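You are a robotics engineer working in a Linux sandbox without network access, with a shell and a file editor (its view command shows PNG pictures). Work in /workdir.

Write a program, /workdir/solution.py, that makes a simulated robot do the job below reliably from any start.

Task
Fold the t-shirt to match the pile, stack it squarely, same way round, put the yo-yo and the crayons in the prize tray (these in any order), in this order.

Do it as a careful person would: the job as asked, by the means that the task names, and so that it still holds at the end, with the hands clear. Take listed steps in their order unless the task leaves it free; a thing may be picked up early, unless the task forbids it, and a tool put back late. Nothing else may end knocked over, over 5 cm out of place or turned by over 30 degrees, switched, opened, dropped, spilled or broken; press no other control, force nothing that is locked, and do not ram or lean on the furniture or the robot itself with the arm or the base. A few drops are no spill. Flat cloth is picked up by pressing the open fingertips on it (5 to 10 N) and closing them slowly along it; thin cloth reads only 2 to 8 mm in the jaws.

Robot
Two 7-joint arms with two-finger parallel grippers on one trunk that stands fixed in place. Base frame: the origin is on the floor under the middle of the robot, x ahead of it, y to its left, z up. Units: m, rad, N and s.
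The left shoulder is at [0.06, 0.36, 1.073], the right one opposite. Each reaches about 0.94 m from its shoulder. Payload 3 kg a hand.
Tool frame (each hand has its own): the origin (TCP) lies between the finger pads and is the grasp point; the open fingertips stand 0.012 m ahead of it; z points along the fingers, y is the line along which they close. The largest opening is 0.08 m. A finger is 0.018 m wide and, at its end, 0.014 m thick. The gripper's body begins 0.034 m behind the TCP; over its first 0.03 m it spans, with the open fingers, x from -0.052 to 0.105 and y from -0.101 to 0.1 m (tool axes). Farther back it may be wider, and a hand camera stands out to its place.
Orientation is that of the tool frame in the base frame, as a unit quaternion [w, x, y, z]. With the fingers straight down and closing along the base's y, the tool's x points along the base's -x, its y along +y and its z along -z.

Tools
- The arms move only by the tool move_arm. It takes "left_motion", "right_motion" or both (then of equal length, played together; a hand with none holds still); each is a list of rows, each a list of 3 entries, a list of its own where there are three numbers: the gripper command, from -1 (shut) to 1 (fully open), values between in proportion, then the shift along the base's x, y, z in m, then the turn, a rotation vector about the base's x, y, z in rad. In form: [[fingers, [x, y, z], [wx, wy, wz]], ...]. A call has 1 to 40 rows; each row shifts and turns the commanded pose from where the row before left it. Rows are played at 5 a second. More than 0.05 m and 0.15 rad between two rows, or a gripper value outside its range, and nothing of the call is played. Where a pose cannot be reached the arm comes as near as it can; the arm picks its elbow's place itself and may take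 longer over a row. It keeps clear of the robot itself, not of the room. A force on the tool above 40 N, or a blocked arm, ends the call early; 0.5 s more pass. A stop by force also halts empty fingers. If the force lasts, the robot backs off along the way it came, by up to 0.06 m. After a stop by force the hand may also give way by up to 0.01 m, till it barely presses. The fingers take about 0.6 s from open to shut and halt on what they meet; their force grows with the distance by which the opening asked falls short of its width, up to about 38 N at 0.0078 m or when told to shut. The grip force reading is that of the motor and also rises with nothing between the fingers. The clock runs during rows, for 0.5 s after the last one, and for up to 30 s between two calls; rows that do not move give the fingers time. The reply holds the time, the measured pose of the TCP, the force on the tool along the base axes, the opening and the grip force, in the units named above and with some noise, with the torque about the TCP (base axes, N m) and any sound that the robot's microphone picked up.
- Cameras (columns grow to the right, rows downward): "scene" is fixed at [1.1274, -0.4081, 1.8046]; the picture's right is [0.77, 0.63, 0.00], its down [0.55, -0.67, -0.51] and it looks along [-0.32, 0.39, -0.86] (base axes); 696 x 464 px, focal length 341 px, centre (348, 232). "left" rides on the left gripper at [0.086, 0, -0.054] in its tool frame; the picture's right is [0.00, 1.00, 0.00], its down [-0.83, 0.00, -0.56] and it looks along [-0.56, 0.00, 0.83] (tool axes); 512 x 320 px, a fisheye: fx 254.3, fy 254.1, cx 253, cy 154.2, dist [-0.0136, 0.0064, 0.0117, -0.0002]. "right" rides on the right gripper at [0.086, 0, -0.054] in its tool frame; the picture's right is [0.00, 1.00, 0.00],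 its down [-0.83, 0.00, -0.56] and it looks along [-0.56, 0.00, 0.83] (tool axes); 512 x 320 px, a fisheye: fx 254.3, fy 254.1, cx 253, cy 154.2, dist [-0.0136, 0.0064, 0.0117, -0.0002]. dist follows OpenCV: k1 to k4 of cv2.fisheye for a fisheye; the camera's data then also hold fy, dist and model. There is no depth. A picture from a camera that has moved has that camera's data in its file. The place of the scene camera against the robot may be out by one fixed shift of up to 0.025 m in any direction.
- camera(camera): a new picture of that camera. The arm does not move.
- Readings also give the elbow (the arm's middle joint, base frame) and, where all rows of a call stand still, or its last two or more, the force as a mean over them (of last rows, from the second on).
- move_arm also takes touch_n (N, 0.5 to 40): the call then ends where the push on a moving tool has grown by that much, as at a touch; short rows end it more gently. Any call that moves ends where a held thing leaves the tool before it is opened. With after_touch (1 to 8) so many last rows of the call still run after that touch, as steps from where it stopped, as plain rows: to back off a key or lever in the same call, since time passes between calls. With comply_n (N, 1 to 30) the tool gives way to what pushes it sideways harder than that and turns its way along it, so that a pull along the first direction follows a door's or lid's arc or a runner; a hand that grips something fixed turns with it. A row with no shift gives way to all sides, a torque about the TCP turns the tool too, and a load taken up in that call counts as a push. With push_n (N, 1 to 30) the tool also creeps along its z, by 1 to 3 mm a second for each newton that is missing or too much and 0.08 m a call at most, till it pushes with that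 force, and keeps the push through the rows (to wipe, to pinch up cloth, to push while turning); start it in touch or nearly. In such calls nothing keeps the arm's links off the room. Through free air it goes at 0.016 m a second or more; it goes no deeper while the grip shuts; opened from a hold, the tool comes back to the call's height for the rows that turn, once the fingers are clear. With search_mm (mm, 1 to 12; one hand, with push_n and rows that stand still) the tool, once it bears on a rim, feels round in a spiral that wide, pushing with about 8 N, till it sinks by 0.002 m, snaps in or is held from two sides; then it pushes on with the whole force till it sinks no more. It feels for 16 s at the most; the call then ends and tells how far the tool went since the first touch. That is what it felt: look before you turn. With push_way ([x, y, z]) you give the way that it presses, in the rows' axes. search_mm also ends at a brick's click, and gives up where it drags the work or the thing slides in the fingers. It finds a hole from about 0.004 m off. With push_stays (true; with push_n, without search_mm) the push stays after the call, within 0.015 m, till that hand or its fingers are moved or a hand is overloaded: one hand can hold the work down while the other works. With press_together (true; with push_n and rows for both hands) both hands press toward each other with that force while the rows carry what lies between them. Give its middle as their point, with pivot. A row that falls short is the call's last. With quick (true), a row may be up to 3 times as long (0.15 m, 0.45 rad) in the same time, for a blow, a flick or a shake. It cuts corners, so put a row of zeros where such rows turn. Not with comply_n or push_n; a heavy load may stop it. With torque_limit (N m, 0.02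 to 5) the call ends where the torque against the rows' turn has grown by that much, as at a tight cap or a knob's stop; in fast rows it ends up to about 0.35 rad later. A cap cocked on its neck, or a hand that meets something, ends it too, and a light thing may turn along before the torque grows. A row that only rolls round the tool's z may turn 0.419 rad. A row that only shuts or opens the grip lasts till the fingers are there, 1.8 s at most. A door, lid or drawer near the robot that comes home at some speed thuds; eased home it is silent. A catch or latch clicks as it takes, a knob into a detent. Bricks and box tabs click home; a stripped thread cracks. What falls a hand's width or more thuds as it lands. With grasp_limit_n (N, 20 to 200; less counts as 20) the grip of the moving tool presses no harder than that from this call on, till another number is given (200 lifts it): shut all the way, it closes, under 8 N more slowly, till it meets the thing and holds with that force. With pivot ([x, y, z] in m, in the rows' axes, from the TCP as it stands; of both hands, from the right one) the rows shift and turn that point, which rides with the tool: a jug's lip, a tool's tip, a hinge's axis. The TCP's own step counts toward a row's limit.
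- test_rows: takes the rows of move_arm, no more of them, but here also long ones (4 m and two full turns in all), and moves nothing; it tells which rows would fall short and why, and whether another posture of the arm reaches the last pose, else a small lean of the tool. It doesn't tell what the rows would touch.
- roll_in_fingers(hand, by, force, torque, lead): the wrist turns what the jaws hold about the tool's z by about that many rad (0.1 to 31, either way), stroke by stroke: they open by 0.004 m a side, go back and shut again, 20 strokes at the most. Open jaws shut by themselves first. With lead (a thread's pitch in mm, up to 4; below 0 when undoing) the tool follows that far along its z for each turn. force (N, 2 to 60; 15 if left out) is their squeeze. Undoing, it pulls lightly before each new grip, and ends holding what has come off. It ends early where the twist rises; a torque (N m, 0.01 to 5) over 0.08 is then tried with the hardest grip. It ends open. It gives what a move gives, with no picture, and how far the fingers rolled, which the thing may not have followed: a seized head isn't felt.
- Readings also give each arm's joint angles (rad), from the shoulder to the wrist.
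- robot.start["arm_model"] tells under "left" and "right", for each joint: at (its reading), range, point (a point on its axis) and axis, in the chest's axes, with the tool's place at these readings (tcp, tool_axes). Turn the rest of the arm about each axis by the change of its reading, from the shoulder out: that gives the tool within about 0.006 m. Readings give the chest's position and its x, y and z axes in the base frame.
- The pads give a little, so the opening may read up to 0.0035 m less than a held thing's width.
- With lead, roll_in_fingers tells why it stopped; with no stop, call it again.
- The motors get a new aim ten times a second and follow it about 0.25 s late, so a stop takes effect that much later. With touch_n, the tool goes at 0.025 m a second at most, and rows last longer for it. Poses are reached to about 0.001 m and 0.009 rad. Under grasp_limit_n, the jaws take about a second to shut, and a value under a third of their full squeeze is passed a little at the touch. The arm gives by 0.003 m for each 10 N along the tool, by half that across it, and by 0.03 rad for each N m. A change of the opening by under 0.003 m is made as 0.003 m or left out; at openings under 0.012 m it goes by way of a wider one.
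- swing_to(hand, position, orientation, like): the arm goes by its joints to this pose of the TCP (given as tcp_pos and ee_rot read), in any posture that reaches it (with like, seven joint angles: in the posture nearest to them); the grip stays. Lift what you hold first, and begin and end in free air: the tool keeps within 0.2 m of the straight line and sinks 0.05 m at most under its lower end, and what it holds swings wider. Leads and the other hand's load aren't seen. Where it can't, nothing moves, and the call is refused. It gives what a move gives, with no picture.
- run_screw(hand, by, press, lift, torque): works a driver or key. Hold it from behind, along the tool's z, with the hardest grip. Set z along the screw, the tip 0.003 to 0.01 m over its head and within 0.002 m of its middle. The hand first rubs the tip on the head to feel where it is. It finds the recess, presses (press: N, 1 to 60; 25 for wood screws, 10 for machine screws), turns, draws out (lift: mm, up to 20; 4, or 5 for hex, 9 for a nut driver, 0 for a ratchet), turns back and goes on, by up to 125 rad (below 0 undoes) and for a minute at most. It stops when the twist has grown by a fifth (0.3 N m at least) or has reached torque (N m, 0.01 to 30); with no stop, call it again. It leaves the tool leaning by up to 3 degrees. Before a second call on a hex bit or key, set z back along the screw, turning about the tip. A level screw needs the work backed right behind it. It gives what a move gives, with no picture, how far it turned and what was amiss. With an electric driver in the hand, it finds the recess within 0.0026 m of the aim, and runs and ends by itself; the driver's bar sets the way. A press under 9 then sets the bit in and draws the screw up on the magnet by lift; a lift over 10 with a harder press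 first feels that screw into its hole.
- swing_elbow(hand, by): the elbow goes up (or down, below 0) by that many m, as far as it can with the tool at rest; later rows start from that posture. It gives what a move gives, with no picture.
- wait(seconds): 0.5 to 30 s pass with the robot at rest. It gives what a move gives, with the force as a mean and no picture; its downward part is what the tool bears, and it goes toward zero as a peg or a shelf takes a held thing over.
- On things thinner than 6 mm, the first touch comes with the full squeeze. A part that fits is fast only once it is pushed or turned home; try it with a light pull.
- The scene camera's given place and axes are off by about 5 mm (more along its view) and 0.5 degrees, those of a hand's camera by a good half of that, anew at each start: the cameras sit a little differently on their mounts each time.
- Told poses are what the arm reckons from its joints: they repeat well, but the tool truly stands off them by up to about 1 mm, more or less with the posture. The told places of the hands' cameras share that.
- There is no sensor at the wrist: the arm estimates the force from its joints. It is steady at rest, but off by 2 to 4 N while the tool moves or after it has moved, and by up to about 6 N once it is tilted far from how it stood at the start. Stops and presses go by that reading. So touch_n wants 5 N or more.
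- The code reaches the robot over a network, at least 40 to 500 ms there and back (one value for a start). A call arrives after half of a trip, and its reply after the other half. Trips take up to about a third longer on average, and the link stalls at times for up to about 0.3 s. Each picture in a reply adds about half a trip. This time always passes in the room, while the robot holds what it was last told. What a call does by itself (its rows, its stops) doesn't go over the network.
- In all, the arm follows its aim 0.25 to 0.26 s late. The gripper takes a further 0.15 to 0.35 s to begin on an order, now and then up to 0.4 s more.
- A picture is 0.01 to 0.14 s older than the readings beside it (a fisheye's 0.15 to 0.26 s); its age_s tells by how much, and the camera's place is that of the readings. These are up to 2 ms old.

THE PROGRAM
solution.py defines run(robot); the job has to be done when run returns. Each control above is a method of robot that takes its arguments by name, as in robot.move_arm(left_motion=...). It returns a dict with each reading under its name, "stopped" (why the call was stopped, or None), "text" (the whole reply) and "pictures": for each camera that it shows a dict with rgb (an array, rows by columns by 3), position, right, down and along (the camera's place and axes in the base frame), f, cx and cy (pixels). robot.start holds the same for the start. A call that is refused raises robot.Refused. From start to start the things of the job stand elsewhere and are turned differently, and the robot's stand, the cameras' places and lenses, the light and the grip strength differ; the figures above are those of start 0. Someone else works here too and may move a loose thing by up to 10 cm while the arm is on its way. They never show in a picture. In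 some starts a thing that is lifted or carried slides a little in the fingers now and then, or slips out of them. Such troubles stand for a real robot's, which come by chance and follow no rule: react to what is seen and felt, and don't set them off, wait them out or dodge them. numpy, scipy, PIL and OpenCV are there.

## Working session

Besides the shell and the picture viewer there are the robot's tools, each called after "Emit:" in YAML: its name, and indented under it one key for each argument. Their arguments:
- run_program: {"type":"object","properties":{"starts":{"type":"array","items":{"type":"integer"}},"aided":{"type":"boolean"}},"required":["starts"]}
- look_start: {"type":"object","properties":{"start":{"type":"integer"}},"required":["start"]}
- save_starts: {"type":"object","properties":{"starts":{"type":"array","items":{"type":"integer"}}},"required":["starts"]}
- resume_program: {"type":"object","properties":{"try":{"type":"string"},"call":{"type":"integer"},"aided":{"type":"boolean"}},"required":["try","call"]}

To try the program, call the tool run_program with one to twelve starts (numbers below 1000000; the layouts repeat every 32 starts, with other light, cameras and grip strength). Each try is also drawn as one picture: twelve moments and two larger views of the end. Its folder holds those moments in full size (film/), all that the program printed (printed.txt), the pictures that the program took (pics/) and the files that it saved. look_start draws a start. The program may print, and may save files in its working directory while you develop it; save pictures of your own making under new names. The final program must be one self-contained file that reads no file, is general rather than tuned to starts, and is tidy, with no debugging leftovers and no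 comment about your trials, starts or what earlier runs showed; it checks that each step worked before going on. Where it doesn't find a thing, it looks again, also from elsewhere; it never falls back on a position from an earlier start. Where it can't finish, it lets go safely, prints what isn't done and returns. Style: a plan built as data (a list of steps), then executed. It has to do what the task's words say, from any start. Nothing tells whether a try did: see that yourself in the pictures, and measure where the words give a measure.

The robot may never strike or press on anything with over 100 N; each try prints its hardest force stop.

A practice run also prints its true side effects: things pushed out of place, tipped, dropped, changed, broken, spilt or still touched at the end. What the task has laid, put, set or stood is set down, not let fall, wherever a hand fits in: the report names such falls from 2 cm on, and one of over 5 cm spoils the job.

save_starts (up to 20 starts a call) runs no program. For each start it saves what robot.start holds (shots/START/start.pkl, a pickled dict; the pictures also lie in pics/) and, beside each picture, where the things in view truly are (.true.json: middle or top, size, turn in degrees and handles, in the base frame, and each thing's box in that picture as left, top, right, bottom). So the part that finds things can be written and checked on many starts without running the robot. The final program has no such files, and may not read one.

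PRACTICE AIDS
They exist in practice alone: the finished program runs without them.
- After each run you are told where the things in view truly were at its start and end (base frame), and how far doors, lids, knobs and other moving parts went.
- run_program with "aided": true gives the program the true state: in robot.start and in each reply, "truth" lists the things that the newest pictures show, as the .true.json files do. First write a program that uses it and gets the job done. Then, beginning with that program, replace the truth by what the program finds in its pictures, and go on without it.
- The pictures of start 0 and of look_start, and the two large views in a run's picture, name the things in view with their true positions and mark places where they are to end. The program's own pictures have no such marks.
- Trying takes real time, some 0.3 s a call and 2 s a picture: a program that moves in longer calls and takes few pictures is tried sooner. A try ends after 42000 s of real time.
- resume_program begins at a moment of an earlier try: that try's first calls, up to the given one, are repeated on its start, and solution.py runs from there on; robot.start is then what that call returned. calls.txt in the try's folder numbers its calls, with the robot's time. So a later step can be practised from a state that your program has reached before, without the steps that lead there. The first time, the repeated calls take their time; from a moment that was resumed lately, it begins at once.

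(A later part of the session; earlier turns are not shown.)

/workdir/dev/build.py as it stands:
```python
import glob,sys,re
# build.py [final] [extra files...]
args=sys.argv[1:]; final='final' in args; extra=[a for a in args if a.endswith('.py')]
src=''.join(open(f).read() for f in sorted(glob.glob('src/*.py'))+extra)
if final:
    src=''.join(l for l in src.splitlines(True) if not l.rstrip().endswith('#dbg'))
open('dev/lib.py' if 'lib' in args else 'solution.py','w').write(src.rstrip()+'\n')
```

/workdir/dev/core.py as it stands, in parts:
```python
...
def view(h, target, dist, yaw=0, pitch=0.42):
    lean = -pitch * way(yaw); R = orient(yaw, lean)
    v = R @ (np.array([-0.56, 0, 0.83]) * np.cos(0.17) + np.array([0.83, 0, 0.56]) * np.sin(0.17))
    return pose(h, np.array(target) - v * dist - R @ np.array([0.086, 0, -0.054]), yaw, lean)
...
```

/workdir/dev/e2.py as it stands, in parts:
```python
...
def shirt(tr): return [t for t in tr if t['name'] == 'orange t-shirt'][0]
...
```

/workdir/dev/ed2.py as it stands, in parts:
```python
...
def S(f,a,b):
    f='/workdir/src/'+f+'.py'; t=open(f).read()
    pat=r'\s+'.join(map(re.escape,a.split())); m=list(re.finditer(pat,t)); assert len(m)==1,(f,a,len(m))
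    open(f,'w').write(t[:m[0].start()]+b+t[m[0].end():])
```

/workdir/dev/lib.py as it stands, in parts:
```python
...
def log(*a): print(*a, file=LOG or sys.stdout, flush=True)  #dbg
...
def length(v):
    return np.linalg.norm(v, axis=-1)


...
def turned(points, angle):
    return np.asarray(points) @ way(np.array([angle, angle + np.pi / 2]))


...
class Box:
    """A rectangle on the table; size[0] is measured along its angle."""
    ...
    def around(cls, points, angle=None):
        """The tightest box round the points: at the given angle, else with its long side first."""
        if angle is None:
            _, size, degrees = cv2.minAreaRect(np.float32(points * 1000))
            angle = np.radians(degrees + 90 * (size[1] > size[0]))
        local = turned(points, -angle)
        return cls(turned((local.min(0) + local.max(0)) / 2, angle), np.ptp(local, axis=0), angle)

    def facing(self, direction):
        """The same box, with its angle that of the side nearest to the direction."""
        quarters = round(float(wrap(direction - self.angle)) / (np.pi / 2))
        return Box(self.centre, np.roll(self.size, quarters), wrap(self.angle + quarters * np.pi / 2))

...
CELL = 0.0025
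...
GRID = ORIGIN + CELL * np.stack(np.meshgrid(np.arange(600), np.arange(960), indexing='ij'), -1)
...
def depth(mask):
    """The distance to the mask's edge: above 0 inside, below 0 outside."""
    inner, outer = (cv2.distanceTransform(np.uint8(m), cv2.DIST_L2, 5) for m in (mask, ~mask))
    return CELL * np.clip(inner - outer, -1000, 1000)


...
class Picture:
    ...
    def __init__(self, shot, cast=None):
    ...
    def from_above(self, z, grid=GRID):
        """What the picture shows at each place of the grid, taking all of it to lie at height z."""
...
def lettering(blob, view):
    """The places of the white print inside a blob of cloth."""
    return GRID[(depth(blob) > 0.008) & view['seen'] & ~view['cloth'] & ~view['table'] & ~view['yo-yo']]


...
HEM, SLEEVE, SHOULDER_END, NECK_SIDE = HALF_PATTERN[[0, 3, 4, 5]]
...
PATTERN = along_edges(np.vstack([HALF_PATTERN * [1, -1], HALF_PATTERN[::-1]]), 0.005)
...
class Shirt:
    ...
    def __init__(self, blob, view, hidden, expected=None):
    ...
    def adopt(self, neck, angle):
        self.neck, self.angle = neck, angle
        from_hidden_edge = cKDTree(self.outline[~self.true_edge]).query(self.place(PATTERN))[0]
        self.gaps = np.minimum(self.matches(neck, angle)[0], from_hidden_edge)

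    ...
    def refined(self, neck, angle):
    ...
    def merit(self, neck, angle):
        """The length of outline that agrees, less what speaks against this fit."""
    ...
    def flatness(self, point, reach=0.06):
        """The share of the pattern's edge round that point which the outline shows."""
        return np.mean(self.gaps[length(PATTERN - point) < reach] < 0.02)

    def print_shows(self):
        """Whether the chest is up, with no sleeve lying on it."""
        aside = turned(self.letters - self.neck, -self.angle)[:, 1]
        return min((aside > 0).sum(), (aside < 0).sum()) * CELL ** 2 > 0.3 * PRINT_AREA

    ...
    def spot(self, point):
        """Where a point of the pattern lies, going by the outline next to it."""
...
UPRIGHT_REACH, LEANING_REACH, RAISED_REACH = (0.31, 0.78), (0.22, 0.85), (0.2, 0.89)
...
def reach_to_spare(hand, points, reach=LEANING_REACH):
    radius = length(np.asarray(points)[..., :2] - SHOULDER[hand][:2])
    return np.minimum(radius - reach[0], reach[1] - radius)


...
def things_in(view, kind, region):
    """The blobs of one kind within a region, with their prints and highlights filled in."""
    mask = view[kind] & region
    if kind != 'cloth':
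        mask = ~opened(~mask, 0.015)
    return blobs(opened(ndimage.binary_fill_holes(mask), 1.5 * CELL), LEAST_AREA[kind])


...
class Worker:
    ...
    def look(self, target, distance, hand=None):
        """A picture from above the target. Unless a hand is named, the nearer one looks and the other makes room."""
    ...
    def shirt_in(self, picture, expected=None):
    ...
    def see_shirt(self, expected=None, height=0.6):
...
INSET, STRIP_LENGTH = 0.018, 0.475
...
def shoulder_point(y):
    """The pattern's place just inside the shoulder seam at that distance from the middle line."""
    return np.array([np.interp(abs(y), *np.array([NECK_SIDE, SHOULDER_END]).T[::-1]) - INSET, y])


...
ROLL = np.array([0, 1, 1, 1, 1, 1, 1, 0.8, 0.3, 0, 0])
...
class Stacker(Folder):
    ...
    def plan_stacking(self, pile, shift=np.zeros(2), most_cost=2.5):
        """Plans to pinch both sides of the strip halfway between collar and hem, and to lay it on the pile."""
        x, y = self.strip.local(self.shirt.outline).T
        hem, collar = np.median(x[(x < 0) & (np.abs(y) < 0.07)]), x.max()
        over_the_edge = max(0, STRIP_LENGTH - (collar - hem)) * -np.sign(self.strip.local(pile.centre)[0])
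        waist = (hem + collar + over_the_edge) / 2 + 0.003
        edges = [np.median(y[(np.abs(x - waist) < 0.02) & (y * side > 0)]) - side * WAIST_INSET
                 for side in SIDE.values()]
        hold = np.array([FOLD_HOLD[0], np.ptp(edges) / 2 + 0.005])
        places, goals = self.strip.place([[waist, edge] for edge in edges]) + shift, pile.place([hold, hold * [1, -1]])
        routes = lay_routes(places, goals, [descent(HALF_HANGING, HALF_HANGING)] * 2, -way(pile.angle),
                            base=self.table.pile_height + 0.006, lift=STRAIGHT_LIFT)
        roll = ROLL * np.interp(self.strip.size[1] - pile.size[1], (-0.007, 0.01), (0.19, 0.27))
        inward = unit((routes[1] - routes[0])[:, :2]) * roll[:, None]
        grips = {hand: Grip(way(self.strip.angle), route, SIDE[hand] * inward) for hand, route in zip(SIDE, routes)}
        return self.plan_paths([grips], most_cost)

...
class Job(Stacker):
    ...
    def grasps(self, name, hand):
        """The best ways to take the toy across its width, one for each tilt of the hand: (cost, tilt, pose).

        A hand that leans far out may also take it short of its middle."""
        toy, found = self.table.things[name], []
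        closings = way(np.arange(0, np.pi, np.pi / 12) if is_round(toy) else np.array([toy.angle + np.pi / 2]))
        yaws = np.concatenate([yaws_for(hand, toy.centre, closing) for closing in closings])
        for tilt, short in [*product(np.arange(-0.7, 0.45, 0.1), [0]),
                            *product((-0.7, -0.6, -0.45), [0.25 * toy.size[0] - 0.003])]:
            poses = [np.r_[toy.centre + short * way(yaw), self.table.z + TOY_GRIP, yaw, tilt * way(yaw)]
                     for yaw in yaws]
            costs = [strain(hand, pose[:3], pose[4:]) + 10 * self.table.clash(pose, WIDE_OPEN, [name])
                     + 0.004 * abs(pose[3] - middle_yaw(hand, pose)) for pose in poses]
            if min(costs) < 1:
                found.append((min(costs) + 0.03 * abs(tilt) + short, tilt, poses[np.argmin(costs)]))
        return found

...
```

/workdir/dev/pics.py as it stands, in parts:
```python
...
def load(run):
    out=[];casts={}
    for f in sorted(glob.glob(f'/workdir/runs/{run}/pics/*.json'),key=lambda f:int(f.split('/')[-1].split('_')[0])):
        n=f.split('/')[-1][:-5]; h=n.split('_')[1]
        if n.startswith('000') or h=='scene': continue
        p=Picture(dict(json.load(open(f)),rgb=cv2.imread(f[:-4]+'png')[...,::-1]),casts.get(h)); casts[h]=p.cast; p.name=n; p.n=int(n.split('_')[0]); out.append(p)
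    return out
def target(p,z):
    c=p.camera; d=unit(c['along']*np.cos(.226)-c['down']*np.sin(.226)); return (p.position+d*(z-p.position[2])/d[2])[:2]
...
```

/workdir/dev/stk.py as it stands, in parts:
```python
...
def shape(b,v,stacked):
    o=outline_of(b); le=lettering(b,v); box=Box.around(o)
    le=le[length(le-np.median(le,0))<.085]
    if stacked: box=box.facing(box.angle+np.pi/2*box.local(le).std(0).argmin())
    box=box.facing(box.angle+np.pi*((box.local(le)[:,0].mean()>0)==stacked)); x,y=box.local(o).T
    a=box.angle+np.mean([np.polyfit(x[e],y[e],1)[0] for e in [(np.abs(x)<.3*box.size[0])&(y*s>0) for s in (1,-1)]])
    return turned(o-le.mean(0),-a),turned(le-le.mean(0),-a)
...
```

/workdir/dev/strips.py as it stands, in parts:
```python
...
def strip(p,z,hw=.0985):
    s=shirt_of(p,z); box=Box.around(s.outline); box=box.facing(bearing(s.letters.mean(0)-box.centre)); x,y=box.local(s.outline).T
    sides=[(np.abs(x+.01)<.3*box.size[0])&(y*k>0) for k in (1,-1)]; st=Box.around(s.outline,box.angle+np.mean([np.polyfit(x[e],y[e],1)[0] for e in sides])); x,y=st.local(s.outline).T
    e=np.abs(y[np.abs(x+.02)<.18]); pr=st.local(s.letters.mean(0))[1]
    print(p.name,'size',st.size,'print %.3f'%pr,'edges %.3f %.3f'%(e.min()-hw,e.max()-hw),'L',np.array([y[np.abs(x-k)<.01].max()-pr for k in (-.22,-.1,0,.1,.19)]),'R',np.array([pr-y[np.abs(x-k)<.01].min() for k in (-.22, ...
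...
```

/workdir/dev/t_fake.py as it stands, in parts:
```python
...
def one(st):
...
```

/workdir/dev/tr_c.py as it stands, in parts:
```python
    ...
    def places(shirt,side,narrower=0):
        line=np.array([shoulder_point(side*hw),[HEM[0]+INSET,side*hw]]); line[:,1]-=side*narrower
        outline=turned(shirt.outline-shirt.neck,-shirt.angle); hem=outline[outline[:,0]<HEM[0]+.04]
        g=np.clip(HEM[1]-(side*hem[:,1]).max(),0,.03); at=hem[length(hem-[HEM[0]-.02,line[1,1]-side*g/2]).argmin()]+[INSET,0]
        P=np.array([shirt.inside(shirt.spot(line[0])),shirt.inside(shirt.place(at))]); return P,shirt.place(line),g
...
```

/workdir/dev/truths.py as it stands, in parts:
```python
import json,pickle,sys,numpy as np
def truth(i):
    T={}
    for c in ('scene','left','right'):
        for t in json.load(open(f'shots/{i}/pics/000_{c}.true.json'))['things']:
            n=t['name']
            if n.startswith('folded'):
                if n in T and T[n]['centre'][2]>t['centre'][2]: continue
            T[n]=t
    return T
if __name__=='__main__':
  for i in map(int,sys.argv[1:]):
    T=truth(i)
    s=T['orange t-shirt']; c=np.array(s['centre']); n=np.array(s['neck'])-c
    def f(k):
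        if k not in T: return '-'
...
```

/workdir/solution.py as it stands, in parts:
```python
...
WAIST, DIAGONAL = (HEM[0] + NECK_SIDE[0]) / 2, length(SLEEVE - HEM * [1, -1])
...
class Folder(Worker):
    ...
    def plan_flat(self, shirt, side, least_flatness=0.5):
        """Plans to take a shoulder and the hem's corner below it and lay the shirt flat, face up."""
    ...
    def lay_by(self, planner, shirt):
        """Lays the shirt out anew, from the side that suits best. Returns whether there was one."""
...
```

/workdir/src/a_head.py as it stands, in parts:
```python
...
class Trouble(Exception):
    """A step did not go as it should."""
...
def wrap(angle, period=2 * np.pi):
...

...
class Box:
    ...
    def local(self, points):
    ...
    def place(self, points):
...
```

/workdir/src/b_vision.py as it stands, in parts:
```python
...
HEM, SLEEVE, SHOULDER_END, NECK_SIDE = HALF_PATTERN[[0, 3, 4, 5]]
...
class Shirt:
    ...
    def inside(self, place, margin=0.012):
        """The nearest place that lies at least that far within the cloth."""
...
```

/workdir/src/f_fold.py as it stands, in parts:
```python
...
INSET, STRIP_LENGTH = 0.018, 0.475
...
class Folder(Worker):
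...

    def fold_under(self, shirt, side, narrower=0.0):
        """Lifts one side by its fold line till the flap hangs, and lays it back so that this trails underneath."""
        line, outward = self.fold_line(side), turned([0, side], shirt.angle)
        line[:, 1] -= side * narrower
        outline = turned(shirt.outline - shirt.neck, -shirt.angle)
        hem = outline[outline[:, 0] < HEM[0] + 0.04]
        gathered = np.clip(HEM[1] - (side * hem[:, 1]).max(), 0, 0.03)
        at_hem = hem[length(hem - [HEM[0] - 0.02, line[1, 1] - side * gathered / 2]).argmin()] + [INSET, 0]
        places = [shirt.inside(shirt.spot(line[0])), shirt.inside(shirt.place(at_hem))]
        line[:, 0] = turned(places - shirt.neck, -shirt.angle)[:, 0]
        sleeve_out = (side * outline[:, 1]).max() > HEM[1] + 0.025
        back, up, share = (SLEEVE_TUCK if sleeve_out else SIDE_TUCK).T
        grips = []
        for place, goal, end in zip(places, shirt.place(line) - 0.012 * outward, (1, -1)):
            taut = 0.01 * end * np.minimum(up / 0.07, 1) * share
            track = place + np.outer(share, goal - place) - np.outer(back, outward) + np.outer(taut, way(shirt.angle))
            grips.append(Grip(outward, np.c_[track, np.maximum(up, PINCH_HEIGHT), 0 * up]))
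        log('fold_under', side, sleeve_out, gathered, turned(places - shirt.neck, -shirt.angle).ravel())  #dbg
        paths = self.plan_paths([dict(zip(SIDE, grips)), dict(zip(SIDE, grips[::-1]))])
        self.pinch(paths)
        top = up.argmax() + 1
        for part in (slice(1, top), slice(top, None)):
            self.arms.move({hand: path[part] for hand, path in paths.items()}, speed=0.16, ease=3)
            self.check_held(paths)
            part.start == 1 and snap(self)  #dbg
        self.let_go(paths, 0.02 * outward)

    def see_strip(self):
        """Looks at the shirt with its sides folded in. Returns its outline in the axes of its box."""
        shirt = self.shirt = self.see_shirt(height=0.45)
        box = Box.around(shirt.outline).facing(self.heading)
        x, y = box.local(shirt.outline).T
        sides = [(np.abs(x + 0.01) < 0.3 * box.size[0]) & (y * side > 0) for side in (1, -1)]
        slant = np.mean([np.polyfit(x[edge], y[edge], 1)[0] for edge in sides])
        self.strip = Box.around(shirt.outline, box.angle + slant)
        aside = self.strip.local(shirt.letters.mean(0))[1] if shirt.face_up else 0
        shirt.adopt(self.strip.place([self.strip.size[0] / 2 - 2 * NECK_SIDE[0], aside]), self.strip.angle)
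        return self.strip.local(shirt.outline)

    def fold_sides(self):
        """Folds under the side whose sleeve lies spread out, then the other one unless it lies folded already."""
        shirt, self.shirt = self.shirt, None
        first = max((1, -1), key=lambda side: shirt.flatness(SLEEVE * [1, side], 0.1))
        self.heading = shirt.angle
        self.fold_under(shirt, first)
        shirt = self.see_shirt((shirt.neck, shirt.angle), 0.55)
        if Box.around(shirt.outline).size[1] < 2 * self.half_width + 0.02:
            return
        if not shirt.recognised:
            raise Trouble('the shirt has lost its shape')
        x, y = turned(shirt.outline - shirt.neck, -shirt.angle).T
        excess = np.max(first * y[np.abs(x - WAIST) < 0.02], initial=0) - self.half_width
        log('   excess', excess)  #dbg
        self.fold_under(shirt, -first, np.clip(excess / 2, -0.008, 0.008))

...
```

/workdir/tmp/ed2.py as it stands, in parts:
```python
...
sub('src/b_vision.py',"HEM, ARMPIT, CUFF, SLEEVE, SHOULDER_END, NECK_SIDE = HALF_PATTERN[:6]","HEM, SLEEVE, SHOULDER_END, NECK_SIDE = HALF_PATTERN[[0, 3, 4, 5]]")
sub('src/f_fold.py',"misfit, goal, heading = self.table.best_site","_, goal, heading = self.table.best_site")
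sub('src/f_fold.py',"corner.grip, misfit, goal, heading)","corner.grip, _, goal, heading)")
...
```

```bash
cd /workdir && cat dev/ed2.py && python3 - <<'E'
import sys
sys.path.insert(0,'dev')
from ed2 import S
S('b_vision','''tints = np.dstack([green - (red + blue) / 2, red - blue])''','''tints = np.dstack([green - (red + blue) / 2, red - blue])''')
S('b_vision','''self.tints = np.float32(np.dstack([tints - self.cast, ~gripper & ~vignette]))''','''self.tints = np.float32(np.dstack([tints - self.cast, ~gripper & ~vignette]))
        self.tints[red > np.log(GLARE), 1] *= 1.5''')
S('b_vision','''The camera's colour cast is read off the white fingers, unless it is known already."""''','''The camera's colour cast is read off the white fingers, unless it is known already. Glare washes warmth out."""''')
S('b_vision','''CELL = 0.0025''','''CELL, GLARE = 0.0025, 247''')
S('b_vision','''return GRID[(depth(blob) > 0.008) & view['seen'] & ~view['cloth'] & ~view['table'] & ~view['yo-yo']]''',
'''places = GRID[(depth(blob) > 0.008) & view['seen'] & ~view['cloth'] & ~view['table'] & ~view['yo-yo']]
    return places[length(places - np.median(places, 0)) < 0.09] if len(places) else places''')
S('b_vision','''def __init__(self, blob, view, hidden, expected=None):''','''def __init__(self, blob, view, hidden):''')
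S('b_vision','''fits = [self.refined(*guess) for guess in ([expected] if expected else self.guesses())]
        self.adopt(*max(fits, key=lambda fit: self.merit(*fit)))
        least_merit = 0.25 if expected else 0.4 if self.print_shows() else 0.55
        self.recognised = self.merit(self.neck, self.angle) > least_merit''','''self.adopt(*max((self.refined(*guess) for guess in self.guesses()), key=lambda fit: self.merit(*fit)))
        self.recognised = self.merit(self.neck, self.angle) > (0.4 if self.print_shows() else 0.55)''')
S('b_vision','''def guesses(self):''','''def align(self, angle):
        """Lays the pattern's middle line through the print, at that angle. Returns the outline in its axes."""
        middle = self.letters.mean(0) if self.face_up else self.middle
        outline = turned(self.outline - middle, -angle)
        neck = np.array([outline[:, 0].max() - PATTERN[:, 0].max(), 0])
        self.adopt(middle + turned(neck, angle), angle)
        return outline - neck

    def guesses(self):''')
S('e_work','def shirt_in(self, picture, expected=None):','def shirt_in(self, picture):')
S('e_work',"~view['seen'] | ~region, expected)","~view['seen'] | ~region)")
S('e_work','def see_shirt(self, expected=None, height=0.6):','def see_shirt(self, height=0.6):')
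S('e_work','self.shirt_in(self.look(target, distance), expected)','self.shirt_in(self.look(target, distance))')
E
cp dev/lib.py /tmp/lib_old.py; python3 dev/build.py lib; cp old/solution_final_035.py solution.py
python3 - <<'E'
import sys,pickle
sys.path.insert(0,'/workdir/dev')
from pics import *
P={p.n:p for p in load('043_start254')}; z=.736
for n in (153,163,165,167,174):
    p=P[n]; v=p.from_above(z+.0585); c=target(p,z+.06); b=things_in(v,'cloth',length(GRID-c)<.25)[0]
    print(n,b.sum()*CELL**2/(.208*.231),Box.around(GRID[b]).size,len(lettering(b,v))*CELL**2)
R=pickle.load(open('tmp/triples3.pkl','rb')); out=[]
for run,z,n,s1,s2,s3,logged in R:
    for s in (s1,s2): s.blob=np.unpackbits(s.blob).reshape(GRID.shape[:2])>0
    first=max((1,-1),key=lambda side:s1.flatness(SLEEVE*[1,side],.1)); a=s1.angle; row=[]
    for s,side,w in ((s1,first,.1035),(s2,-first,.0945)):
        o=s.align(a); x,y=o.T; cr=x[np.abs(y-side*w)<.004]; sp=turned(s.spot(shoulder_point(side*w))-s.neck,-a)
        row+=[cr.max()-INSET-shoulder_point(w)[0],sp[0]-shoulder_point(w)[0],side*sp[1]-w]
    bx=Box.around(o).facing(0)
    out.append(row+[bx.angle*first,bx.size[0],bx.size[1],s2.print_shows()/1e3])
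o=1e3*np.array(out); np.set_printoptions(precision=1); print(o.mean(0),o.std(0),o.min(0),o.max(0),sep='\n')
E
```

```text
import sys,re; sys.path.insert(0,'/workdir/dev')
def S(f,a,b):
    f='/workdir/src/'+f+'.py'; t=open(f).read()
    pat=r'\s+'.join(map(re.escape,a.split())); m=list(re.finditer(pat,t)); assert len(m)==1,(f,a,len(m))
    open(f,'w').write(t[:m[0].start()]+b+t[m[0].end():])
153 0.9407259407259408 [0.246 0.204] 0.00835
163 0.934222027972028 [0.245 0.201] 0.0089875
165 0.9297993672993673 [0.244 0.2  ] 0.0098125
167 0.9378642191142192 [0.243 0.203] 0.00785625
174 0.9340919497169498 [0.244 0.202] 0.00795625
[  7.9   4.8   4.    3.9   0.3  -0.7   9.7 482.7 269.2   1. ]
[ 2.7  2.2  2.1  5.3  3.9  4.2 15.7  5.9 17.6  0. ]
[ -3.6  -3.4  -4.5 -25.2 -17.9  -9.5 -60.9 465.1 204.6   1. ]
[ 12.9   8.6   7.7  13.1   4.5  10.4  37.9 497.1 322.7   1. ]
```

```bash
cd /workdir && python3 - <<'E'
import sys,re
sys.path.insert(0,'dev')
from ed2 import S
t=open('src/f_fold.py').read()
a=t.index('    def fold_under('); b=t.index('        back, up, share =')
t=t[:a]+'''    def fold_under(self, shirt, side, narrower=0.0):
        """Lifts one side by its fold line till the flap hangs, and lays it back so that this trails underneath.

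        A sleeve draws more cloth under with it; a short flap at the hem would slip out again."""
        outline, outward = shirt.align(self.heading), turned([0, side], self.heading)
        width, hem = self.half_width - 0.004 - narrower, outline[outline[:, 0] < outline[:, 0].min() + 0.05]
        sleeve_out = (side * outline[:, 1]).max() > HEM[1] + 0.035
        missing = np.clip(HEM[1] - (side * hem[:, 1]).max(), 0, 0.03 if sleeve_out else 0.01)
        line = np.array([shoulder_point(width + 0.008 * sleeve_out), [HEM[0], width - 0.6 * missing]]) * [1, side]
        line[0, 0] = turned(shirt.spot(line[0]) - shirt.neck, -shirt.angle)[0]
        line[1, 0] = hem[length(hem - line[1] + [0.02, 0]).argmin(), 0] + INSET
        places = [shirt.inside(place) for place in shirt.place(line)]
        line[:, 1] = side * (width - 0.0135)
'''+t[b:]
open('src/f_fold.py','w').write(t)
S('f_fold','zip(places, shirt.place(line) - 0.012 * outward, (1, -1))','zip(places, shirt.place(line), (1, -1))')
S('f_fold',"log('fold_under', side, sleeve_out, gathered,","log('fold_under', side, sleeve_out, missing,")
S('f_fold','''aside = self.strip.local(shirt.letters.mean(0))[1] if shirt.face_up else 0
        shirt.adopt(self.strip.place([self.strip.size[0] / 2 - 2 * NECK_SIDE[0], aside]), self.strip.angle)''','shirt.align(self.strip.angle)')
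S('f_fold','''shirt = self.see_shirt((shirt.neck, shirt.angle), 0.55)
        if Box.around(shirt.outline).size[1] < 2 * self.half_width + 0.02:
            return
        if not shirt.recognised:
            raise Trouble('the shirt has lost its shape')
        x, y = turned(shirt.outline - shirt.neck, -shirt.angle).T''','''shirt = self.see_shirt(0.55)
        box = Box.around(shirt.outline).facing(self.heading)
        if box.size[1] < 2 * self.half_width + 0.02:
            return
        if not shirt.print_shows() or abs(wrap(box.angle - self.heading)) > 0.2 or box.size[0] < STRIP_LENGTH - 0.04:
            raise Trouble('the shirt has lost its shape')
        x, y = shirt.align(self.heading).T''')
S('g_stack','roll = ROLL * np.interp(self.strip.size[1] - pile.size[1], (-0.007, 0.01), (0.19, 0.27))','roll = ROLL * np.interp(np.ptp(y[x > collar - 0.1]) - pile.size[1], (-0.005, 0.017), (0.17, 0.26))')
S('h_toys','''for tilt, short in [*product(np.arange(-0.7, 0.45, 0.1), [0]),
                            *product((-0.7, -0.6, -0.45), [0.25 * toy.size[0] - 0.003])]:''','''off_middle = np.clip(0.011 - reach_to_spare(hand, toy.centre, RAISED_REACH), 0.25 * toy.size[0] - 0.003, 0.022)
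        for tilt, short in [*product(np.arange(-0.7, 0.45, 0.1), [0]), *product((-0.7, -0.6, -0.45), [off_middle])]:''')
E
python3 - <<'E'
import pickle,numpy as np
D=[d for d in pickle.load(open('/workdir/tmp/D.pkl','rb'))]
print(np.sort([round(1e3*(-d['o2'][:,1]).max()) for d in D])); print(np.sort([round(1e3*(d['o1'][:,1]).max()) for d in D]))
for d in D:
    if d['n'][0]>=135: print(d['run'],d['n'],*[np.round(1e3*d[k]).astype(int) for k in ('A1','B1','A2','B2','A3','B3')],np.round(1e3*d['P2'][:,1]))
E
```

```text
[104 112 115 116 117 137 137 145 159 159 159 162 163 163 163 164 164 164
 164 164 165 166 166 166 167 167 167 167 168 168 168 168 168 168 169 169
 169 169 169 170 170 170 170 170 171 171 171 171 171 172 172 172 173 173
 173 173 174 175 175 175 177 177 177 178 178 179 179 179 180 180 181 181
 182 183 186]
[163 221 222 224 232 238 238 247 249 251 253 254 254 255 259 259 261 261
 261 262 262 263 263 263 264 264 264 264 264 265 265 265 266 266 266 266
 266 266 266 267 267 267 267 267 267 267 267 268 268 268 268 268 268 268
 268 269 269 269 269 269 269 269 270 270 270 270 270 270 271 271 271 271
 272 272 273]
032_start212 (177, 189, 201) [166 163 163 254 171] [139 126 115 107  98] [ 96  92  91  92 100] [136 128 117 108 100] [ 90  92  92  97 104] [78 79 81 84 90] [-88. -68.]
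032_start214 (187, 199, 211) [125 168 164 265 188] [121 116 120 117 115] [ 96  95  95  97 104] [101 105 106 110 112] [ 96  98  98 100 104] [114 108 109 110 112] [-96. -86.]
032_start216 (175, 188, 200) [160 159 159 163 143] [117 131 129 162 120] [86 85 89 90 90] [117 133 158 178 127] [67 72 67 78 83] [ 96  90  90 100 111] [-103.  -44.]
032_start217 (142, 154, 166) [121 188 161 259 204] [119 119 127 121 111] [108  82  68  97 119] [ 81  99 114 114 109] [ 73  73  71 104 124] [ 50  61  74  89 102] [-86.  -6.]
032_start220 (157, 171, 183) [168 169 167 259 177] [142 140 135 131 120] [101  97  98 101 106] [143 145 137 133 123] [101 102 102 106 111] [ 87  85  83  90 106] [-95. -75.]
033_start219 (154, 165, 177) [166 169 167 255 180] [ 98 102 105 104  98] [100  97  97  97 101] [ 95  97 102 104 103] [ 91  95  98 102 110] [108  96 103 102  96] [-92. -84.]
043_start248 (169, 180, 191) [195 173 166 260 187] [117 120 108 109 112] [101  86  95 108 117] [107 117 117 112 106] [ 87  91 100 108 114] [56 58 67 77 86] [-85. -34.]
```

```bash
cd /workdir && python3 - <<'E'
import sys,re
sys.path.insert(0,'dev')
from ed2 import S
S('f_fold','''def plan_diagonal(self, shirt, side):''','''def plan_unfolding(self, shirt, side):
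        """Plans to lift a folded strip by one side, so that the other falls open. That should be the faulty one."""
        x, y = turned(shirt.outline - shirt.neck, -shirt.angle).T
        fault = np.abs(side * y[(np.abs(x - WAIST + 0.01) < 0.19) & (side * y > 0)] - self.half_width).max(initial=0)
        plan = self.plan_flat(shirt, side, least_flatness=0)
        return plan and (plan[0] + np.interp(fault, (0.012, 0.03), (0, 0.3)), plan[1])

    def plan_diagonal(self, shirt, side):''')
S('f_fold','self.lay_by(partial(self.plan_flat, least_flatness=0), half_done)','self.lay_by(self.plan_unfolding, half_done)')
S('f_fold',"getattr(planner, '__name__', 'plan_flat (again)')","planner.__name__")
E
python3 dev/build.py lib; cp old/solution_final_035.py solution.py; cat dev/t_fake.py; wc dev/fake.py; cat dev/force.py; grep -h -B3 "plan_flat (again)" runs/03[23]_start*/log.txt | grep plan_lay | cut -c1-120; for f in runs/03[23]_start*/log.txt; do grep -E "plan_lay|again" $f | grep -B4 again | cut -c1-110 | sed "s|^|${f:5:12} |"; done
```

```text
import sys,os,time,io,contextlib,traceback
sys.path.insert(0,'/workdir/dev')
import lib
from lib import *
from fake import Fake
from multiprocessing import Pool
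REAL=lib.attempt; from pickle import dump as pickle_dump
def one(st):
    os.chdir('/workdir'); r=Fake(st); d='tmp/f_start%d'%st; os.makedirs(d,exist_ok=True); os.chdir(d); t=time.time(); lib.LOG=open('log.txt','w'); out=io.StringIO()
    for f in os.listdir('.'):
        if f!='log.txt': os.remove(f)
    if len(sys.argv)>4: lib.pickle=type('P',(),{'dump':staticmethod(lambda *a:0)})
    from plot import plot
    def attempt(job,action,real=REAL):
        ok=real(job,action)
        if job.table and 'pile' in job.table.things and not os.path.exists('plot.png') and (not ok or action is Job.fetch_pile):
            plot(job,str(st)); job.arms.robot.Refused; pickle_dump(job,open('job.pkl','wb'))
            if os.environ.get('STOP'): raise SystemExit
        return ok
    lib.attempt=attempt
    try:
        with contextlib.redirect_stdout(out): run(r)
    except SystemExit: pass
    except Exception: out.write(traceback.format_exc()[-700:])
    ok=[r.th['tray'].outside(r.th[n].centre)<-.02 for n in TOYS]; e=r.th['pile'].local(r.xy)
    return '%d %.0fs sim%.0f %s toys%s off%s %s'%(st,time.time()-t,r.d['clock'],' '.join(r.events),sum(ok),np.round((e.max(0)+e.min(0))/2,3),out.getvalue().strip().replace('\n','|'))
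if __name__=='__main__':
    from variants import variants
    S=sorted(v[0] for v in variants().values()) if sys.argv[1]=='all' else list(map(int,sys.argv[1:]))
    if sys.argv[1]=='all': sys.argv+=[0]*4
    cv2.setNumThreads(1)
    with Pool(2) as p:
        for l in p.imap(one,S): print(l,flush=True)
 107  473 8614 dev/fake.py


START = int(os.getcwd().split('start')[-1]) if 'start' in os.getcwd() else -1


def fail_once(step):
    action, left = step.action, [1]

    def wrapped(job):
        action(job)
        if left:
            left.pop()
            raise Trouble('forced')
    step.action = wrapped


if START in (212, 214, 216, 220, 223):
    fail_once(PLAN[9])
if START in (217,):
    fail_once(PLAN[6])
plan_lay ('right', 'left') 0.07084300551128246 [ 0.595 -0.3  ] -1.1555202089107048 [0.915 0.403]
plan_lay ('right', 'left') 0.07227853503256208 [ 0.49 -0.33] -1.4555202089107047 [-0.993 -0.115]
033_start219 plan_lay ('right', 'left') 0.07527942687163906 [ 0.49 -0.33] -1.4555202089107047 [-0.993 -0.115]
033_start219 plan_lay ('right', 'left') 0.07084300551128246 [ 0.595 -0.3  ] -1.1555202089107048 [0.915 0.403]
033_start219 plan_lay ('right', 'left') 0.07227853503256208 [ 0.49 -0.33] -1.4555202089107047 [-0.993 -0.115]
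033_start219 DO plan_flat (again)
```

```bash
cd /workdir; cat dev/variants.py; cat dev/plot.py; OMP_NUM_THREADS=1 timeout 550 python3 dev/t_fake.py 0 3 5 69 208 97 225 226 1008 1093 | cut -c1-330
```

```text
import os,sys,collections,numpy as np
sys.path.insert(0,'/workdir/dev')
from truths import truth
def variants():
    V=collections.defaultdict(list)
    for s in sorted(map(int,os.listdir('/workdir/shots'))):
        T=truth(s); V[(s%32,*np.round(T['orange t-shirt']['centre'][:2],3).tolist())].append(s)
    return V
if __name__=='__main__':
    V=variants(); n=collections.Counter(map(len,V.values())); print(len(V),sorted(n.items()))
    if len(sys.argv)>1:
        for l in range(32): print(l,*['%s%s'%(k[1:],v[:1]+[len(v)]) for k,v in V.items() if k[0]==l])
from lib import *
def plot(job,name,extra=()):
    t=job.table; im=np.zeros(GRID.shape[:2]+(3,),np.uint8); im[t.top]=(90,140,90); im[t.fixtures]=(200,200,200)
    px=lambda p: np.int32(np.rint((np.asarray(p)-ORIGIN)/CELL))[...,::-1]
    for h in SIDE:
        for r in (.25,.85,.9): cv2.circle(im,px(SHOULDER[h][:2]).tolist(),int(r/CELL),(255,255,0) if h=='left' else (255,0,255),1)
    for n,b in t.things.items(): cv2.polylines(im,[px(b.corners())],True,(0,140,255) if n in('pile','shirt') else (0,0,255),2)
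    for b in (job.berth,*extra):
        if b: cv2.polylines(im,[px(b.corners())],True,(255,255,255),1)
    im=im[120:560,100:840][::-1,::-1].copy(); cv2.putText(im,name,(5,60),0,1.2,(0,255,255),2); cv2.imwrite('plot.png',im)
0 24s sim418 yl17 diag flat side one!edge side!yo-yo+edge one!edge side!yo-yo one!edge toys0 off[-0.31   0.313] Trouble: the shirt has lost its shape|Trouble: the shirt does not lie flat|Trouble: the shirt is not in sight|Trouble: the shirt is not in sight|Trouble: the shirt is not in sight|Not done: lay the shirt flat; fold its
3 45s sim751 cr17 yr17 diag flat side side!edge one!edge one!edge one!pile+edge one!edge one!pile+edge one!pile+edge one!edge one!pile+edge one!edge one!pile+edge one!edge one!edge one!edge one!pile+edge one!edge toys0 off[-0.24   0.182] Trouble: the shirt has lost its shape|Trouble: the shirt does not lie flat|Trouble: the shir
5 11s sim44  toys0 off[0.126 0.662] Trouble: not found: pile|Trouble: not found: pile|Not done: find the things on the table; feel the height of the table; measure the pile; move the toys out of the way; lay the shirt flat; fold its sides under; see that they are even; slide the pile to where both hands reach it; fold the shirt 
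69 7s sim124  toys0 off[0.029 0.691] Trouble: the print on the pile does not show|Trouble: the print on the pile does not show|Trouble: the print on the pile does not show|Not done: measure the pile; move the toys out of the way; lay the shirt flat; fold its sides under; see that they are even; slide the pile to where both hands
208 11s sim42  toys0 off[0.04  0.609] Trouble: not found: pile|Trouble: not found: pile|Not done: find the things on the table; feel the height of the table; measure the pile; move the toys out of the way; lay the shirt flat; fold its sides under; see that they are even; slide the pile to where both hands reach it; fold the shir
97 19s sim292 yl17 one diag!pile one!edge flat!pile+edge one!edge toys0 off[-0.352  0.264] Trouble: the cloth is out of reach|Trouble: the shirt is not in sight|Trouble: the shirt is not in sight|Trouble: the shirt is not in sight|Not done: lay the shirt flat; fold its sides under; see that they are even; slide the pile to where
225 21s sim294 yl17 one diag!pile one!edge flat!yo-yo+edge one!edge toys0 off[-0.348  0.385] Trouble: the cloth is out of reach|Trouble: the shirt is not in sight|Trouble: the shirt is not in sight|Trouble: the shirt is not in sight|Not done: lay the shirt flat; fold its sides under; see that they are even; slide the pile to whe
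226 25s sim422 cr17 yr17 diag flat side side!edge side!edge side!edge side!edge toys0 off[0.226 1.007] Trouble: the shirt has lost its shape|Trouble: the shirt does not lie flat|Trouble: the shirt is not in sight|Trouble: the shirt is not in sight|Trouble: the shirt is not in sight|Not done: lay the shirt flat; fold its sides un
1008 38s sim649 cr17 yr17 diag flat!leaf side side!edge side!edge side!edge side!edge side!edge side!edge side!edge side!edge toys0 off[0.355 0.968] Trouble: the shirt has lost its shape|Trouble: the shirt does not lie flat|Trouble: the shirt does not lie flat|Trouble: the shirt is not in sight|Trouble: the shirt is not in sight
1093 11s sim42  toys0 off[0.033 0.674] Trouble: not found: pile|Trouble: not found: pile|Not done: find the things on the table; feel the height of the table; measure the pile; move the toys out of the way; lay the shirt flat; fold its sides under; see that they are even; slide the pile to where both hands reach it; fold the shi
```

```bash
cd /workdir && cat dev/fake.py; grep -n -A12 "fold_under" tmp/f_start3/log.txt | cut -c1-200 | head -24
```

```text
"""kinematic stand-in with painted pictures and a geometric cloth, to catch coding errors and check planning on all stands"""
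import numpy as np,pickle,cv2
from scipy.spatial.transform import Rotation as R
import lib
from lib import *
from truths import truth
COL={'table':(130,175,135),'cloth':(205,115,45),'yo-yo':(200,35,35),'crayons':(30,90,190),'tray':(110,50,170),'white':(225,225,225)}
MAT=np.stack(np.meshgrid(np.arange(-.47,.01,.003),np.arange(-.27,.27,.003)),-1).reshape(-1,2)
MAT=MAT[[cv2.pointPolygonTest(np.float32(PATTERN),p.tolist(),False)>0 for p in MAT]]
PRINT=(np.abs(MAT-PRINT_MIDDLE)<[.035,.06]).all(1)
class Fake:
    class Refused(Exception): pass
    def __init__(s,start):
        s.start=pickle.load(open(f'/workdir/shots/{start}/start.pkl','rb')); s.d=dict(s.start); T=truth(start); rng=np.random.default_rng(start)
        P=lambda k:np.array(T[k].get('centre',T[k].get('top'))[:2]); A=lambda k:np.radians(T[k]['yaw']); F='folded orange t-shirt'; L='pizza box leaflet'; H='orange t-shirt'
        s.zt=T['yo-yo']['foot_top_z'][0]
        pairs=[(P(H),(-.135,.36)),(P('tray'),(.15,-.3))]+([(P(F),(-.16,-.33))] if F in T else [])+([(P(L),(.255,.33))]*3 if L in T else [])
        a,b=(np.array(x) for x in zip(*pairs)); ang=np.angle(((a-a.mean(0))@[1,1j]*np.conj((b-b.mean(0))@[1,1j])).sum())
        s.table=Box(a.mean(0)-turned(b.mean(0),ang),np.array([.7,1.2]),ang)
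        s.th={'yo-yo':Box(P('yo-yo'),np.array([.054,.054]),0),'crayons':Box(P('crayons'),np.array([.092,.04]),A('crayons')),'tray':Box(P('tray'),np.array([.17,.12]),A('tray')),
              'pile':Box(P(F),np.array([.232,.208]),A(F)+np.pi/2) if F in T else Box(s.table.place([-.16,rng.uniform(-.38,-.28)]),np.array([.232,.208]),ang+rng.uniform(-.25,.25))}
        s.leaf=Box(s.table.place([.255,.33]),np.array([.193,.42]),ang)
        while min(s.leaf.outside(s.th[k].corners()).min() for k in TOYS)<.03: s.leaf.centre=s.leaf.centre+.005*way(ang)
        tip=np.array(T[H]['own_corners'][3][:2]); s.xy=P(H)+turned(MAT-[-.2,0],0)*.25; k=length(MAT-SLEEVE)<.15
        s.xy[k]=tip+turned(MAT[k]-SLEEVE,bearing(tip-P(H))-1.45)*.7
        s.state='heap'; s.up=False; s.held={}; s.toy={}; s.top=0; s.events=[]; s.rel={}; s.side=1
    def floor(s,p): return s.zt+.041*(s.th['pile'].outside(p[:2])<0)
    def wait(s,seconds): return s.d
    def move_arm(s,touch_n=None,grasp_limit_n=None,push_n=None,push_way=None,**kw):
        d=s.d=dict(s.d,stopped=None,text=''); assert len({len(v) for v in kw.values()})==1
        for k,rows in kw.items():
            h=k[:-7]; p=np.array(d[h+'_tcp_pos']); r=R.from_quat(np.roll(d[h+'_ee_rot'],-1)); assert 1<=len(rows)<=40
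            for g,dp,dr in rows[:6] if touch_n==5 and len(kw)==2 else rows:
                assert np.linalg.norm(dp)<=0.05 and np.linalg.norm(dr)<=0.15,(dp,dr)
                p=p+dp; r=R.from_rotvec(dr)*r
                if h in s.held: s.top=max(s.top,p[2]-s.zt)
                for n in TOYS:
                    if push_n and length(s.th[n].centre-p[:2])<.04: s.th[n].centre=s.th[n].centre+dp[:2]
                if touch_n==10 and abs(g+.125)<.01 and -.018<s.th['tray'].outside(p[:2])<0: s.th['tray'].centre=s.th['tray'].centre+dp[:2]
                if touch_n==18:
                    b=s.th['pile']
                    if b.outside((p-dp)[:2])<.0105:
                        t=r.as_matrix()[:2,1]; slip=(.9 if length(r.as_matrix()[:2,2])>.35 else .3)*((p[:2]+turned(b.centre-(p-dp)[:2],dr[2])-b.centre)@t)*t
                        f=lambda q:p[:2]+turned(q-(p-dp)[:2],dr[2])-slip
                        if b.outside(s.xy.mean(0))<0: s.xy=f(s.xy)
                        b.centre=f(b.centre); b.angle+=dr[2]
                elif touch_n==5 and any(b.outside(p[:2])<0 and p[2]<s.zt+HEIGHT[n]+.012 for n,b in s.th.items() if n in TOYS): d['stopped']='touch'; break
                elif touch_n and p[2]<s.floor(p)+0.012: p[2]=s.floor(p)+0.012; d['stopped']='touch'; break
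            yaw=bearing(r.as_matrix()[:,1]); w=(g+1)*.04
            if g==-1 and h not in s.held and h not in s.toy and grasp_limit_n:
                n=[n for n in TOYS if length(s.th[n].centre-p[:2])<.028]
                if n: s.toy[h]=(n[0],s.th[n[0]].angle-yaw,turned(s.th[n[0]].centre-p[:2],-yaw)*[0,1])
                elif length(s.xy-p[:2]).min()<.01: s.held[h]=(p[:2],yaw)
                else: s.events.append('miss')
            if h in s.toy:
                n,a,o=s.toy[h]; s.th[n].centre=p[:2]+turned(o,yaw); s.th[n].angle=a+yaw; w=max(w,s.th[n].size[1])
                if g>-1: del s.toy[h]; s.events.append('%s%s%.0f'%(n[0],h[0],1e3*(p[2]-s.zt)))
            if h in s.held:
                w=max(w,.006 if s.state=='strip' else .003)
                if s.state=='heap' and s.top>.4 and p[2]<s.zt+.06:
                    u=unit(np.array(rows[len(rows)//2][1][:2])); m=turned(MAT-SLEEVE,-bearing(SLEEVE-HEM*[1,-1])); m[:,1]=np.clip(m[:,1],-.08,.08)
                    s.xy=p[:2]+turned(m*[.97,1]+[.02,0],bearing(u)); s.state='cone'; s.held[h]=(p[:2],yaw)
                if g>-1: s.rel[h]=(*s.held.pop(h),p[:2],yaw)
            d[h+'_tcp_pos']=p.tolist(); d[h+'_ee_rot']=np.roll(r.as_quat(),1).tolist(); d[h+'_gripper_width']=w
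        if s.rel and not s.held: s.released(list(s.rel.values())); s.rel={}; s.top=0
        d['clock']+=0.7+0.2*len(rows)
        return d
    def released(s,G):
        a=np.array([g[0] for g in G]); b=np.array([g[2] for g in G])
        if len(G)==1:
            if s.state=='bundle' and s.top>.2:
                u=unit(s.xy.mean(0)-a[0]); n=turned(u,np.pi/2); s.xy-=2*np.outer((s.xy-a[0])@n,n); s.up=True; s.state='turned'
            s.xy=b[0]+turned(s.xy-a[0],G[0][3]-G[0][1]); s.events.append('one')
        elif s.top<.2 and s.state!='turned':
            n=turned(unit(a[1]-a[0]),np.pi/2); n*=np.sign((s.xy.mean(0)-a[0])@n); e=np.minimum((s.xy-a[0])@n,0); s.xy-=2*np.outer(e,n); s.state={'flat':'side','side':'strip'}.get(s.state,s.state); s.events.append(s.state)
        else:
            src=s.xy
            if s.state in('cone','diag','flat'):
                a=np.array([MAT[(length(s.xy-q)+(0 if s.state=='cone' else s.under)).argmin()] for q in a]); src=MAT
            m=turned(src-a[0],-bearing(a[1]-a[0])); s.under=m[:,1]*np.sign(m[PRINT,1].mean())<-.01; ang=bearing(b[1]-b[0])
            m[:,1]=(np.abs(m[:,1])-.015)*np.sign(turned(s.last-b[0],-ang)[1]); s.xy=b[0]+turned(m,ang)
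            s.state={'cone':'diag','diag':'flat','strip':'turned'}.get(s.state,s.state); s.up=True; s.events.append(s.state)
        bad=[n for n,b in [*s.th.items(),('leaf',s.leaf)] if b.outside(s.xy).min()<-.008 and not(n=='pile' and s.state=='turned')]+['edge']*int(s.table.outside(s.xy).max()>.03)
        if bad: s.events[-1]+='!'+'+'.join(bad)
    def test_rows(s,**kw):
        for rows in kw.values():
            assert len(rows)<=40 and sum(np.linalg.norm(r[1]) for r in rows)<4 and sum(np.linalg.norm(r[2]) for r in rows)<12.5
        assert len({len(v) for v in kw.values()})==1
        T=[np.array(s.d[k[:-7]+'_tcp_pos'])+np.cumsum([r[1] for r in rows],0) for k,rows in kw.items()]; s.last=np.mean([t[-5,:2] for t in T],0)
        return {'text':'every row is in reach'}
    def camera(s,camera):
        shot=dict(s.start['pictures'][camera])
        if camera=='scene': return {'pictures':{'scene':shot}}
        M=R.from_quat(np.roll(s.d[camera+'_ee_rot'],-1)).as_matrix()
        shot.update(position=s.d[camera+'_tcp_pos']+M@CAMERA_PLACE,right=M[:,1],down=M@unit([-.83,0,-.56]),along=M@unit([-.56,0,.83]))
        pic=Picture(shot); im=np.full((320,512,3),150,np.uint8); px=lambda p:np.int32(np.rint(np.stack(pic.pixels(p),-1)))
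        def poly(c,z,k): cv2.fillPoly(im,[px(at_height(along_edges(c,.01),s.zt+z))],COL[k])
        poly(s.table.corners(),0,'table'); poly(s.leaf.corners(),0,'white')
        for n,b in reversed(s.th.items()):
            for z in np.linspace(0,HEIGHT.get(n,.041),4): poly(b.centre+.027*way(np.arange(16)*np.pi/8) if n=='yo-yo' else b.corners(),z,'cloth' if n=='pile' else n)
        b=s.th['pile']; poly(Box(b.place([-.035,0]),np.array([.07,.12]),b.angle).corners(),.041,'white')
        pts=np.c_[s.table.place(np.clip(s.table.local(s.xy),-s.table.size/2-.005,s.table.size/2+.005)),s.zt+.004+.049*(b.outside(s.xy)<0)]
        for k,sel in (('cloth',slice(None)),('white',PRINT&s.up)):
            m=np.zeros((320,512),np.uint8); q=px(pts[sel]); q=q[(q>=0).all(1)&(q<[512,320]).all(1)]; m[q[:,1],q[:,0]]=1
            im[cv2.morphologyEx(m,cv2.MORPH_CLOSE,np.ones((5,5)))>0]=COL[k]
        im[255:,110:145]=im[255:,360:395]=225
        return {'pictures':{camera:dict(shot,rgb=im)}}
100:fold_under 1 True 0.002791554091052778 [-0.044  0.106 -0.448  0.096]
101-   path cost [(np.float64(0.43), 0.4, 0.03)]
102- 73 test [array([1.37, 0.  , 0.  ]), array([1.37, 0.  , 0.  ])] every row is in reach
103- 74 travel     t=200.0 r=19 l [ 0.638  0.195  0.811  1.37  -0.     0.   ] F[0.0, 0.0, 0.0] w35.0 q[ 0.1 -0.3  0.1  2.4  0.1  1.1  0.2] r [ 0.567 -0.203  0.811  1.37  -0.     0.   ] F[0.0, 0.0, 0.0
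104- 75 pinch      t=202.1 r=19 l [ 0.638  0.195  0.761  1.37   0.    -0.   ] F[0.0, 0.0, 0.0] w35.0 q[ 0.1 -0.3  0.1  2.4  0.1  1.1  0.2] r [ 0.567 -0.203  0.761  1.37   0.    -0.   ] F[0.0, 0.0, 0.0
105- 76 pinch      t=203.0 r=19 l [ 0.638  0.195  0.761  1.37   0.    -0.   ] F[0.0, 0.0, 0.0] w3.0 q[ 0.1 -0.3  0.1  2.4  0.1  1.1  0.2] r [ 0.567 -0.203  0.761  1.37   0.    -0.   ] F[0.0, 0.0, 0.0]
106: 77 fold_under t=206.1 r=19 l [ 0.443  0.245  0.926  1.37  -0.     0.   ] F[0.0, 0.0, 0.0] w3.0 q[ 0.1 -0.3  0.1  2.4  0.1  1.1  0.2] r [ 0.358 -0.17   0.926  1.37   0.     0.   ] F[0.0, 0.0, 0.0]
107: 79 fold_under t=209.2 r=19 l [ 0.643  0.197  0.77   1.37   0.    -0.   ] F[0.0, 0.0, 0.0] w3.0 q[ 0.1 -0.3  0.1  2.4  0.1  1.1  0.2] r [ 0.561 -0.205  0.77   1.37  -0.    -0.   ] F[0.0, 0.0, 0.0]
108- 80 let_go     t=210.1 r=19 l [ 0.643  0.197  0.77   1.37   0.    -0.   ] F[0.0, 0.0, 0.0] w23.0 q[ 0.1 -0.3  0.1  2.4  0.1  1.1  0.2] r [ 0.561 -0.205  0.77   1.37  -0.    -0.   ] F[0.0, 0.0, 0.0
109- 81 let_go     t=211.4 r=19 l [ 0.663  0.193  0.82   1.37   0.    -0.   ] F[0.0, 0.0, 0.0] w23.0 q[ 0.1 -0.3  0.1  2.4  0.1  1.1  0.2] r [ 0.581 -0.209  0.82   1.37  -0.    -0.   ] F[0.0, 0.0, 0.0
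110- 82 travel     t=215.5 r=19 r [ 0.42 -0.58  1.25 -0.   -0.2   0.  ] F[0.0, 0.0, 0.0] w23.0 q[ 0.1 -0.2  0.1  2.4  0.   0.9  0.2] l [ 0.584  0.032  1.221  0.    -0.297  0.   ] F[0.0, 0.0, 0.0] w80.
111- 83 p018_left
112-trouble the shirt has lost its shape
113-STEP lay the shirt flat
114- 84 travel     t=217.2 r=19 r [ 0.42 -0.58  1.25 -0.   -0.2  -0.  ] F[0.0, 0.0, 0.0] w23.0 q[ 0.1 -0.2  0.1  2.4  0.   0.9  0.2] l [ 0.523  0.02   1.268  0.    -0.342  0.   ] F[0.0, 0.0, 0.0] w80.
115- 85 p019_left
116-   flat? True 0.1736578637386003 0.9302325581395349 0.7906976744186046 [np.float64(0.0), np.float64(0.0)]
117-draw_out right [0.622 0.201] 0.0015010641256461789 [ 0.505 -0.33 ] 4.842420350610844
118-   path cost [(np.float64(0.22), 0.22)]
119- 86 test [array([0.618, 0.09 , 0.064])] every row is in reach
```

```bash
cd /workdir && python3 - <<'E'
import sys,re
sys.path.insert(0,'dev')
from ed2 import S
S('f_fold','''box = Box.around(shirt.outline).facing(self.heading)
        if box.size[1] <''','''box, (x, y) = Box.around(shirt.outline).facing(self.heading), shirt.align(self.heading).T
        if box.size[1] <''')
S('f_fold','''x, y = shirt.align(self.heading).T
        excess =''','excess =')
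E
python3 dev/build.py lib; cp old/solution_final_035.py solution.py; OMP_NUM_THREADS=1 timeout 550 python3 dev/t_fake.py 0 3 226 1008 | cut -c1-330; python3 dev/variants.py 1 | sed -n '3p;4p;7p;18p' | cut -c1-400
```

```text
0 31s sim491 yl17 diag flat side strip one turned cl17 cr29 yl17 yr37 toys2 off[0.014 0.005] All done.
3 28s sim396 cr17 yr17 diag flat side strip turned cr29 yr21 toys2 off[0.013 0.005] All done.
226 38s sim670 cr17 yr17 diag flat side strip turned!edge turned!edge turned!edge turned!edge turned!edge turned!edge turned!edge turned!edge toys0 off[0.123 0.933] Trouble: the sides are not folded evenly|Trouble: the shirt does not lie flat|Trouble: the shirt does not lie flat|Trouble: the shirt is not in sight|Trouble: the sh
1008 24s sim243 cr17 yr17 diag flat!leaf side strip toys0 off[0.19  0.681] Trouble: there is no room for the pile where both hands reach|Trouble: there is no room for the pile where both hands reach|Trouble: there is no room for the pile where both hands reach|Not done: slide the pile to where both hands reach it; fold the shirt
1 (0.424, -0.016)[1, 2] (0.505, 0.53)[33, 2] (0.198, 0.791)[97, 5] (0.197, 0.791)[225, 2] (0.57, -0.074)[1057, 1]
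2 (0.472, -0.061)[2, 3] (0.627, -0.03)[34, 4] (0.504, -0.216)[226, 2] (0.583, 0.026)[1058, 1] (0.496, 0.137)[1090, 1] (0.484, 0.038)[1122, 1]
5 (0.754, -0.092)[5, 4] (0.551, 0.06)[37, 3] (0.642, 0.524)[69, 3] (0.507, 0.004)[229, 1] (0.474, 0.303)[1061, 1] (0.786, 0.59)[1093, 1]
16 (0.412, -0.084)[16, 6] (0.529, 0.376)[80, 1] (0.71, 0.516)[208, 2] (0.427, -0.283)[1008, 3]
```

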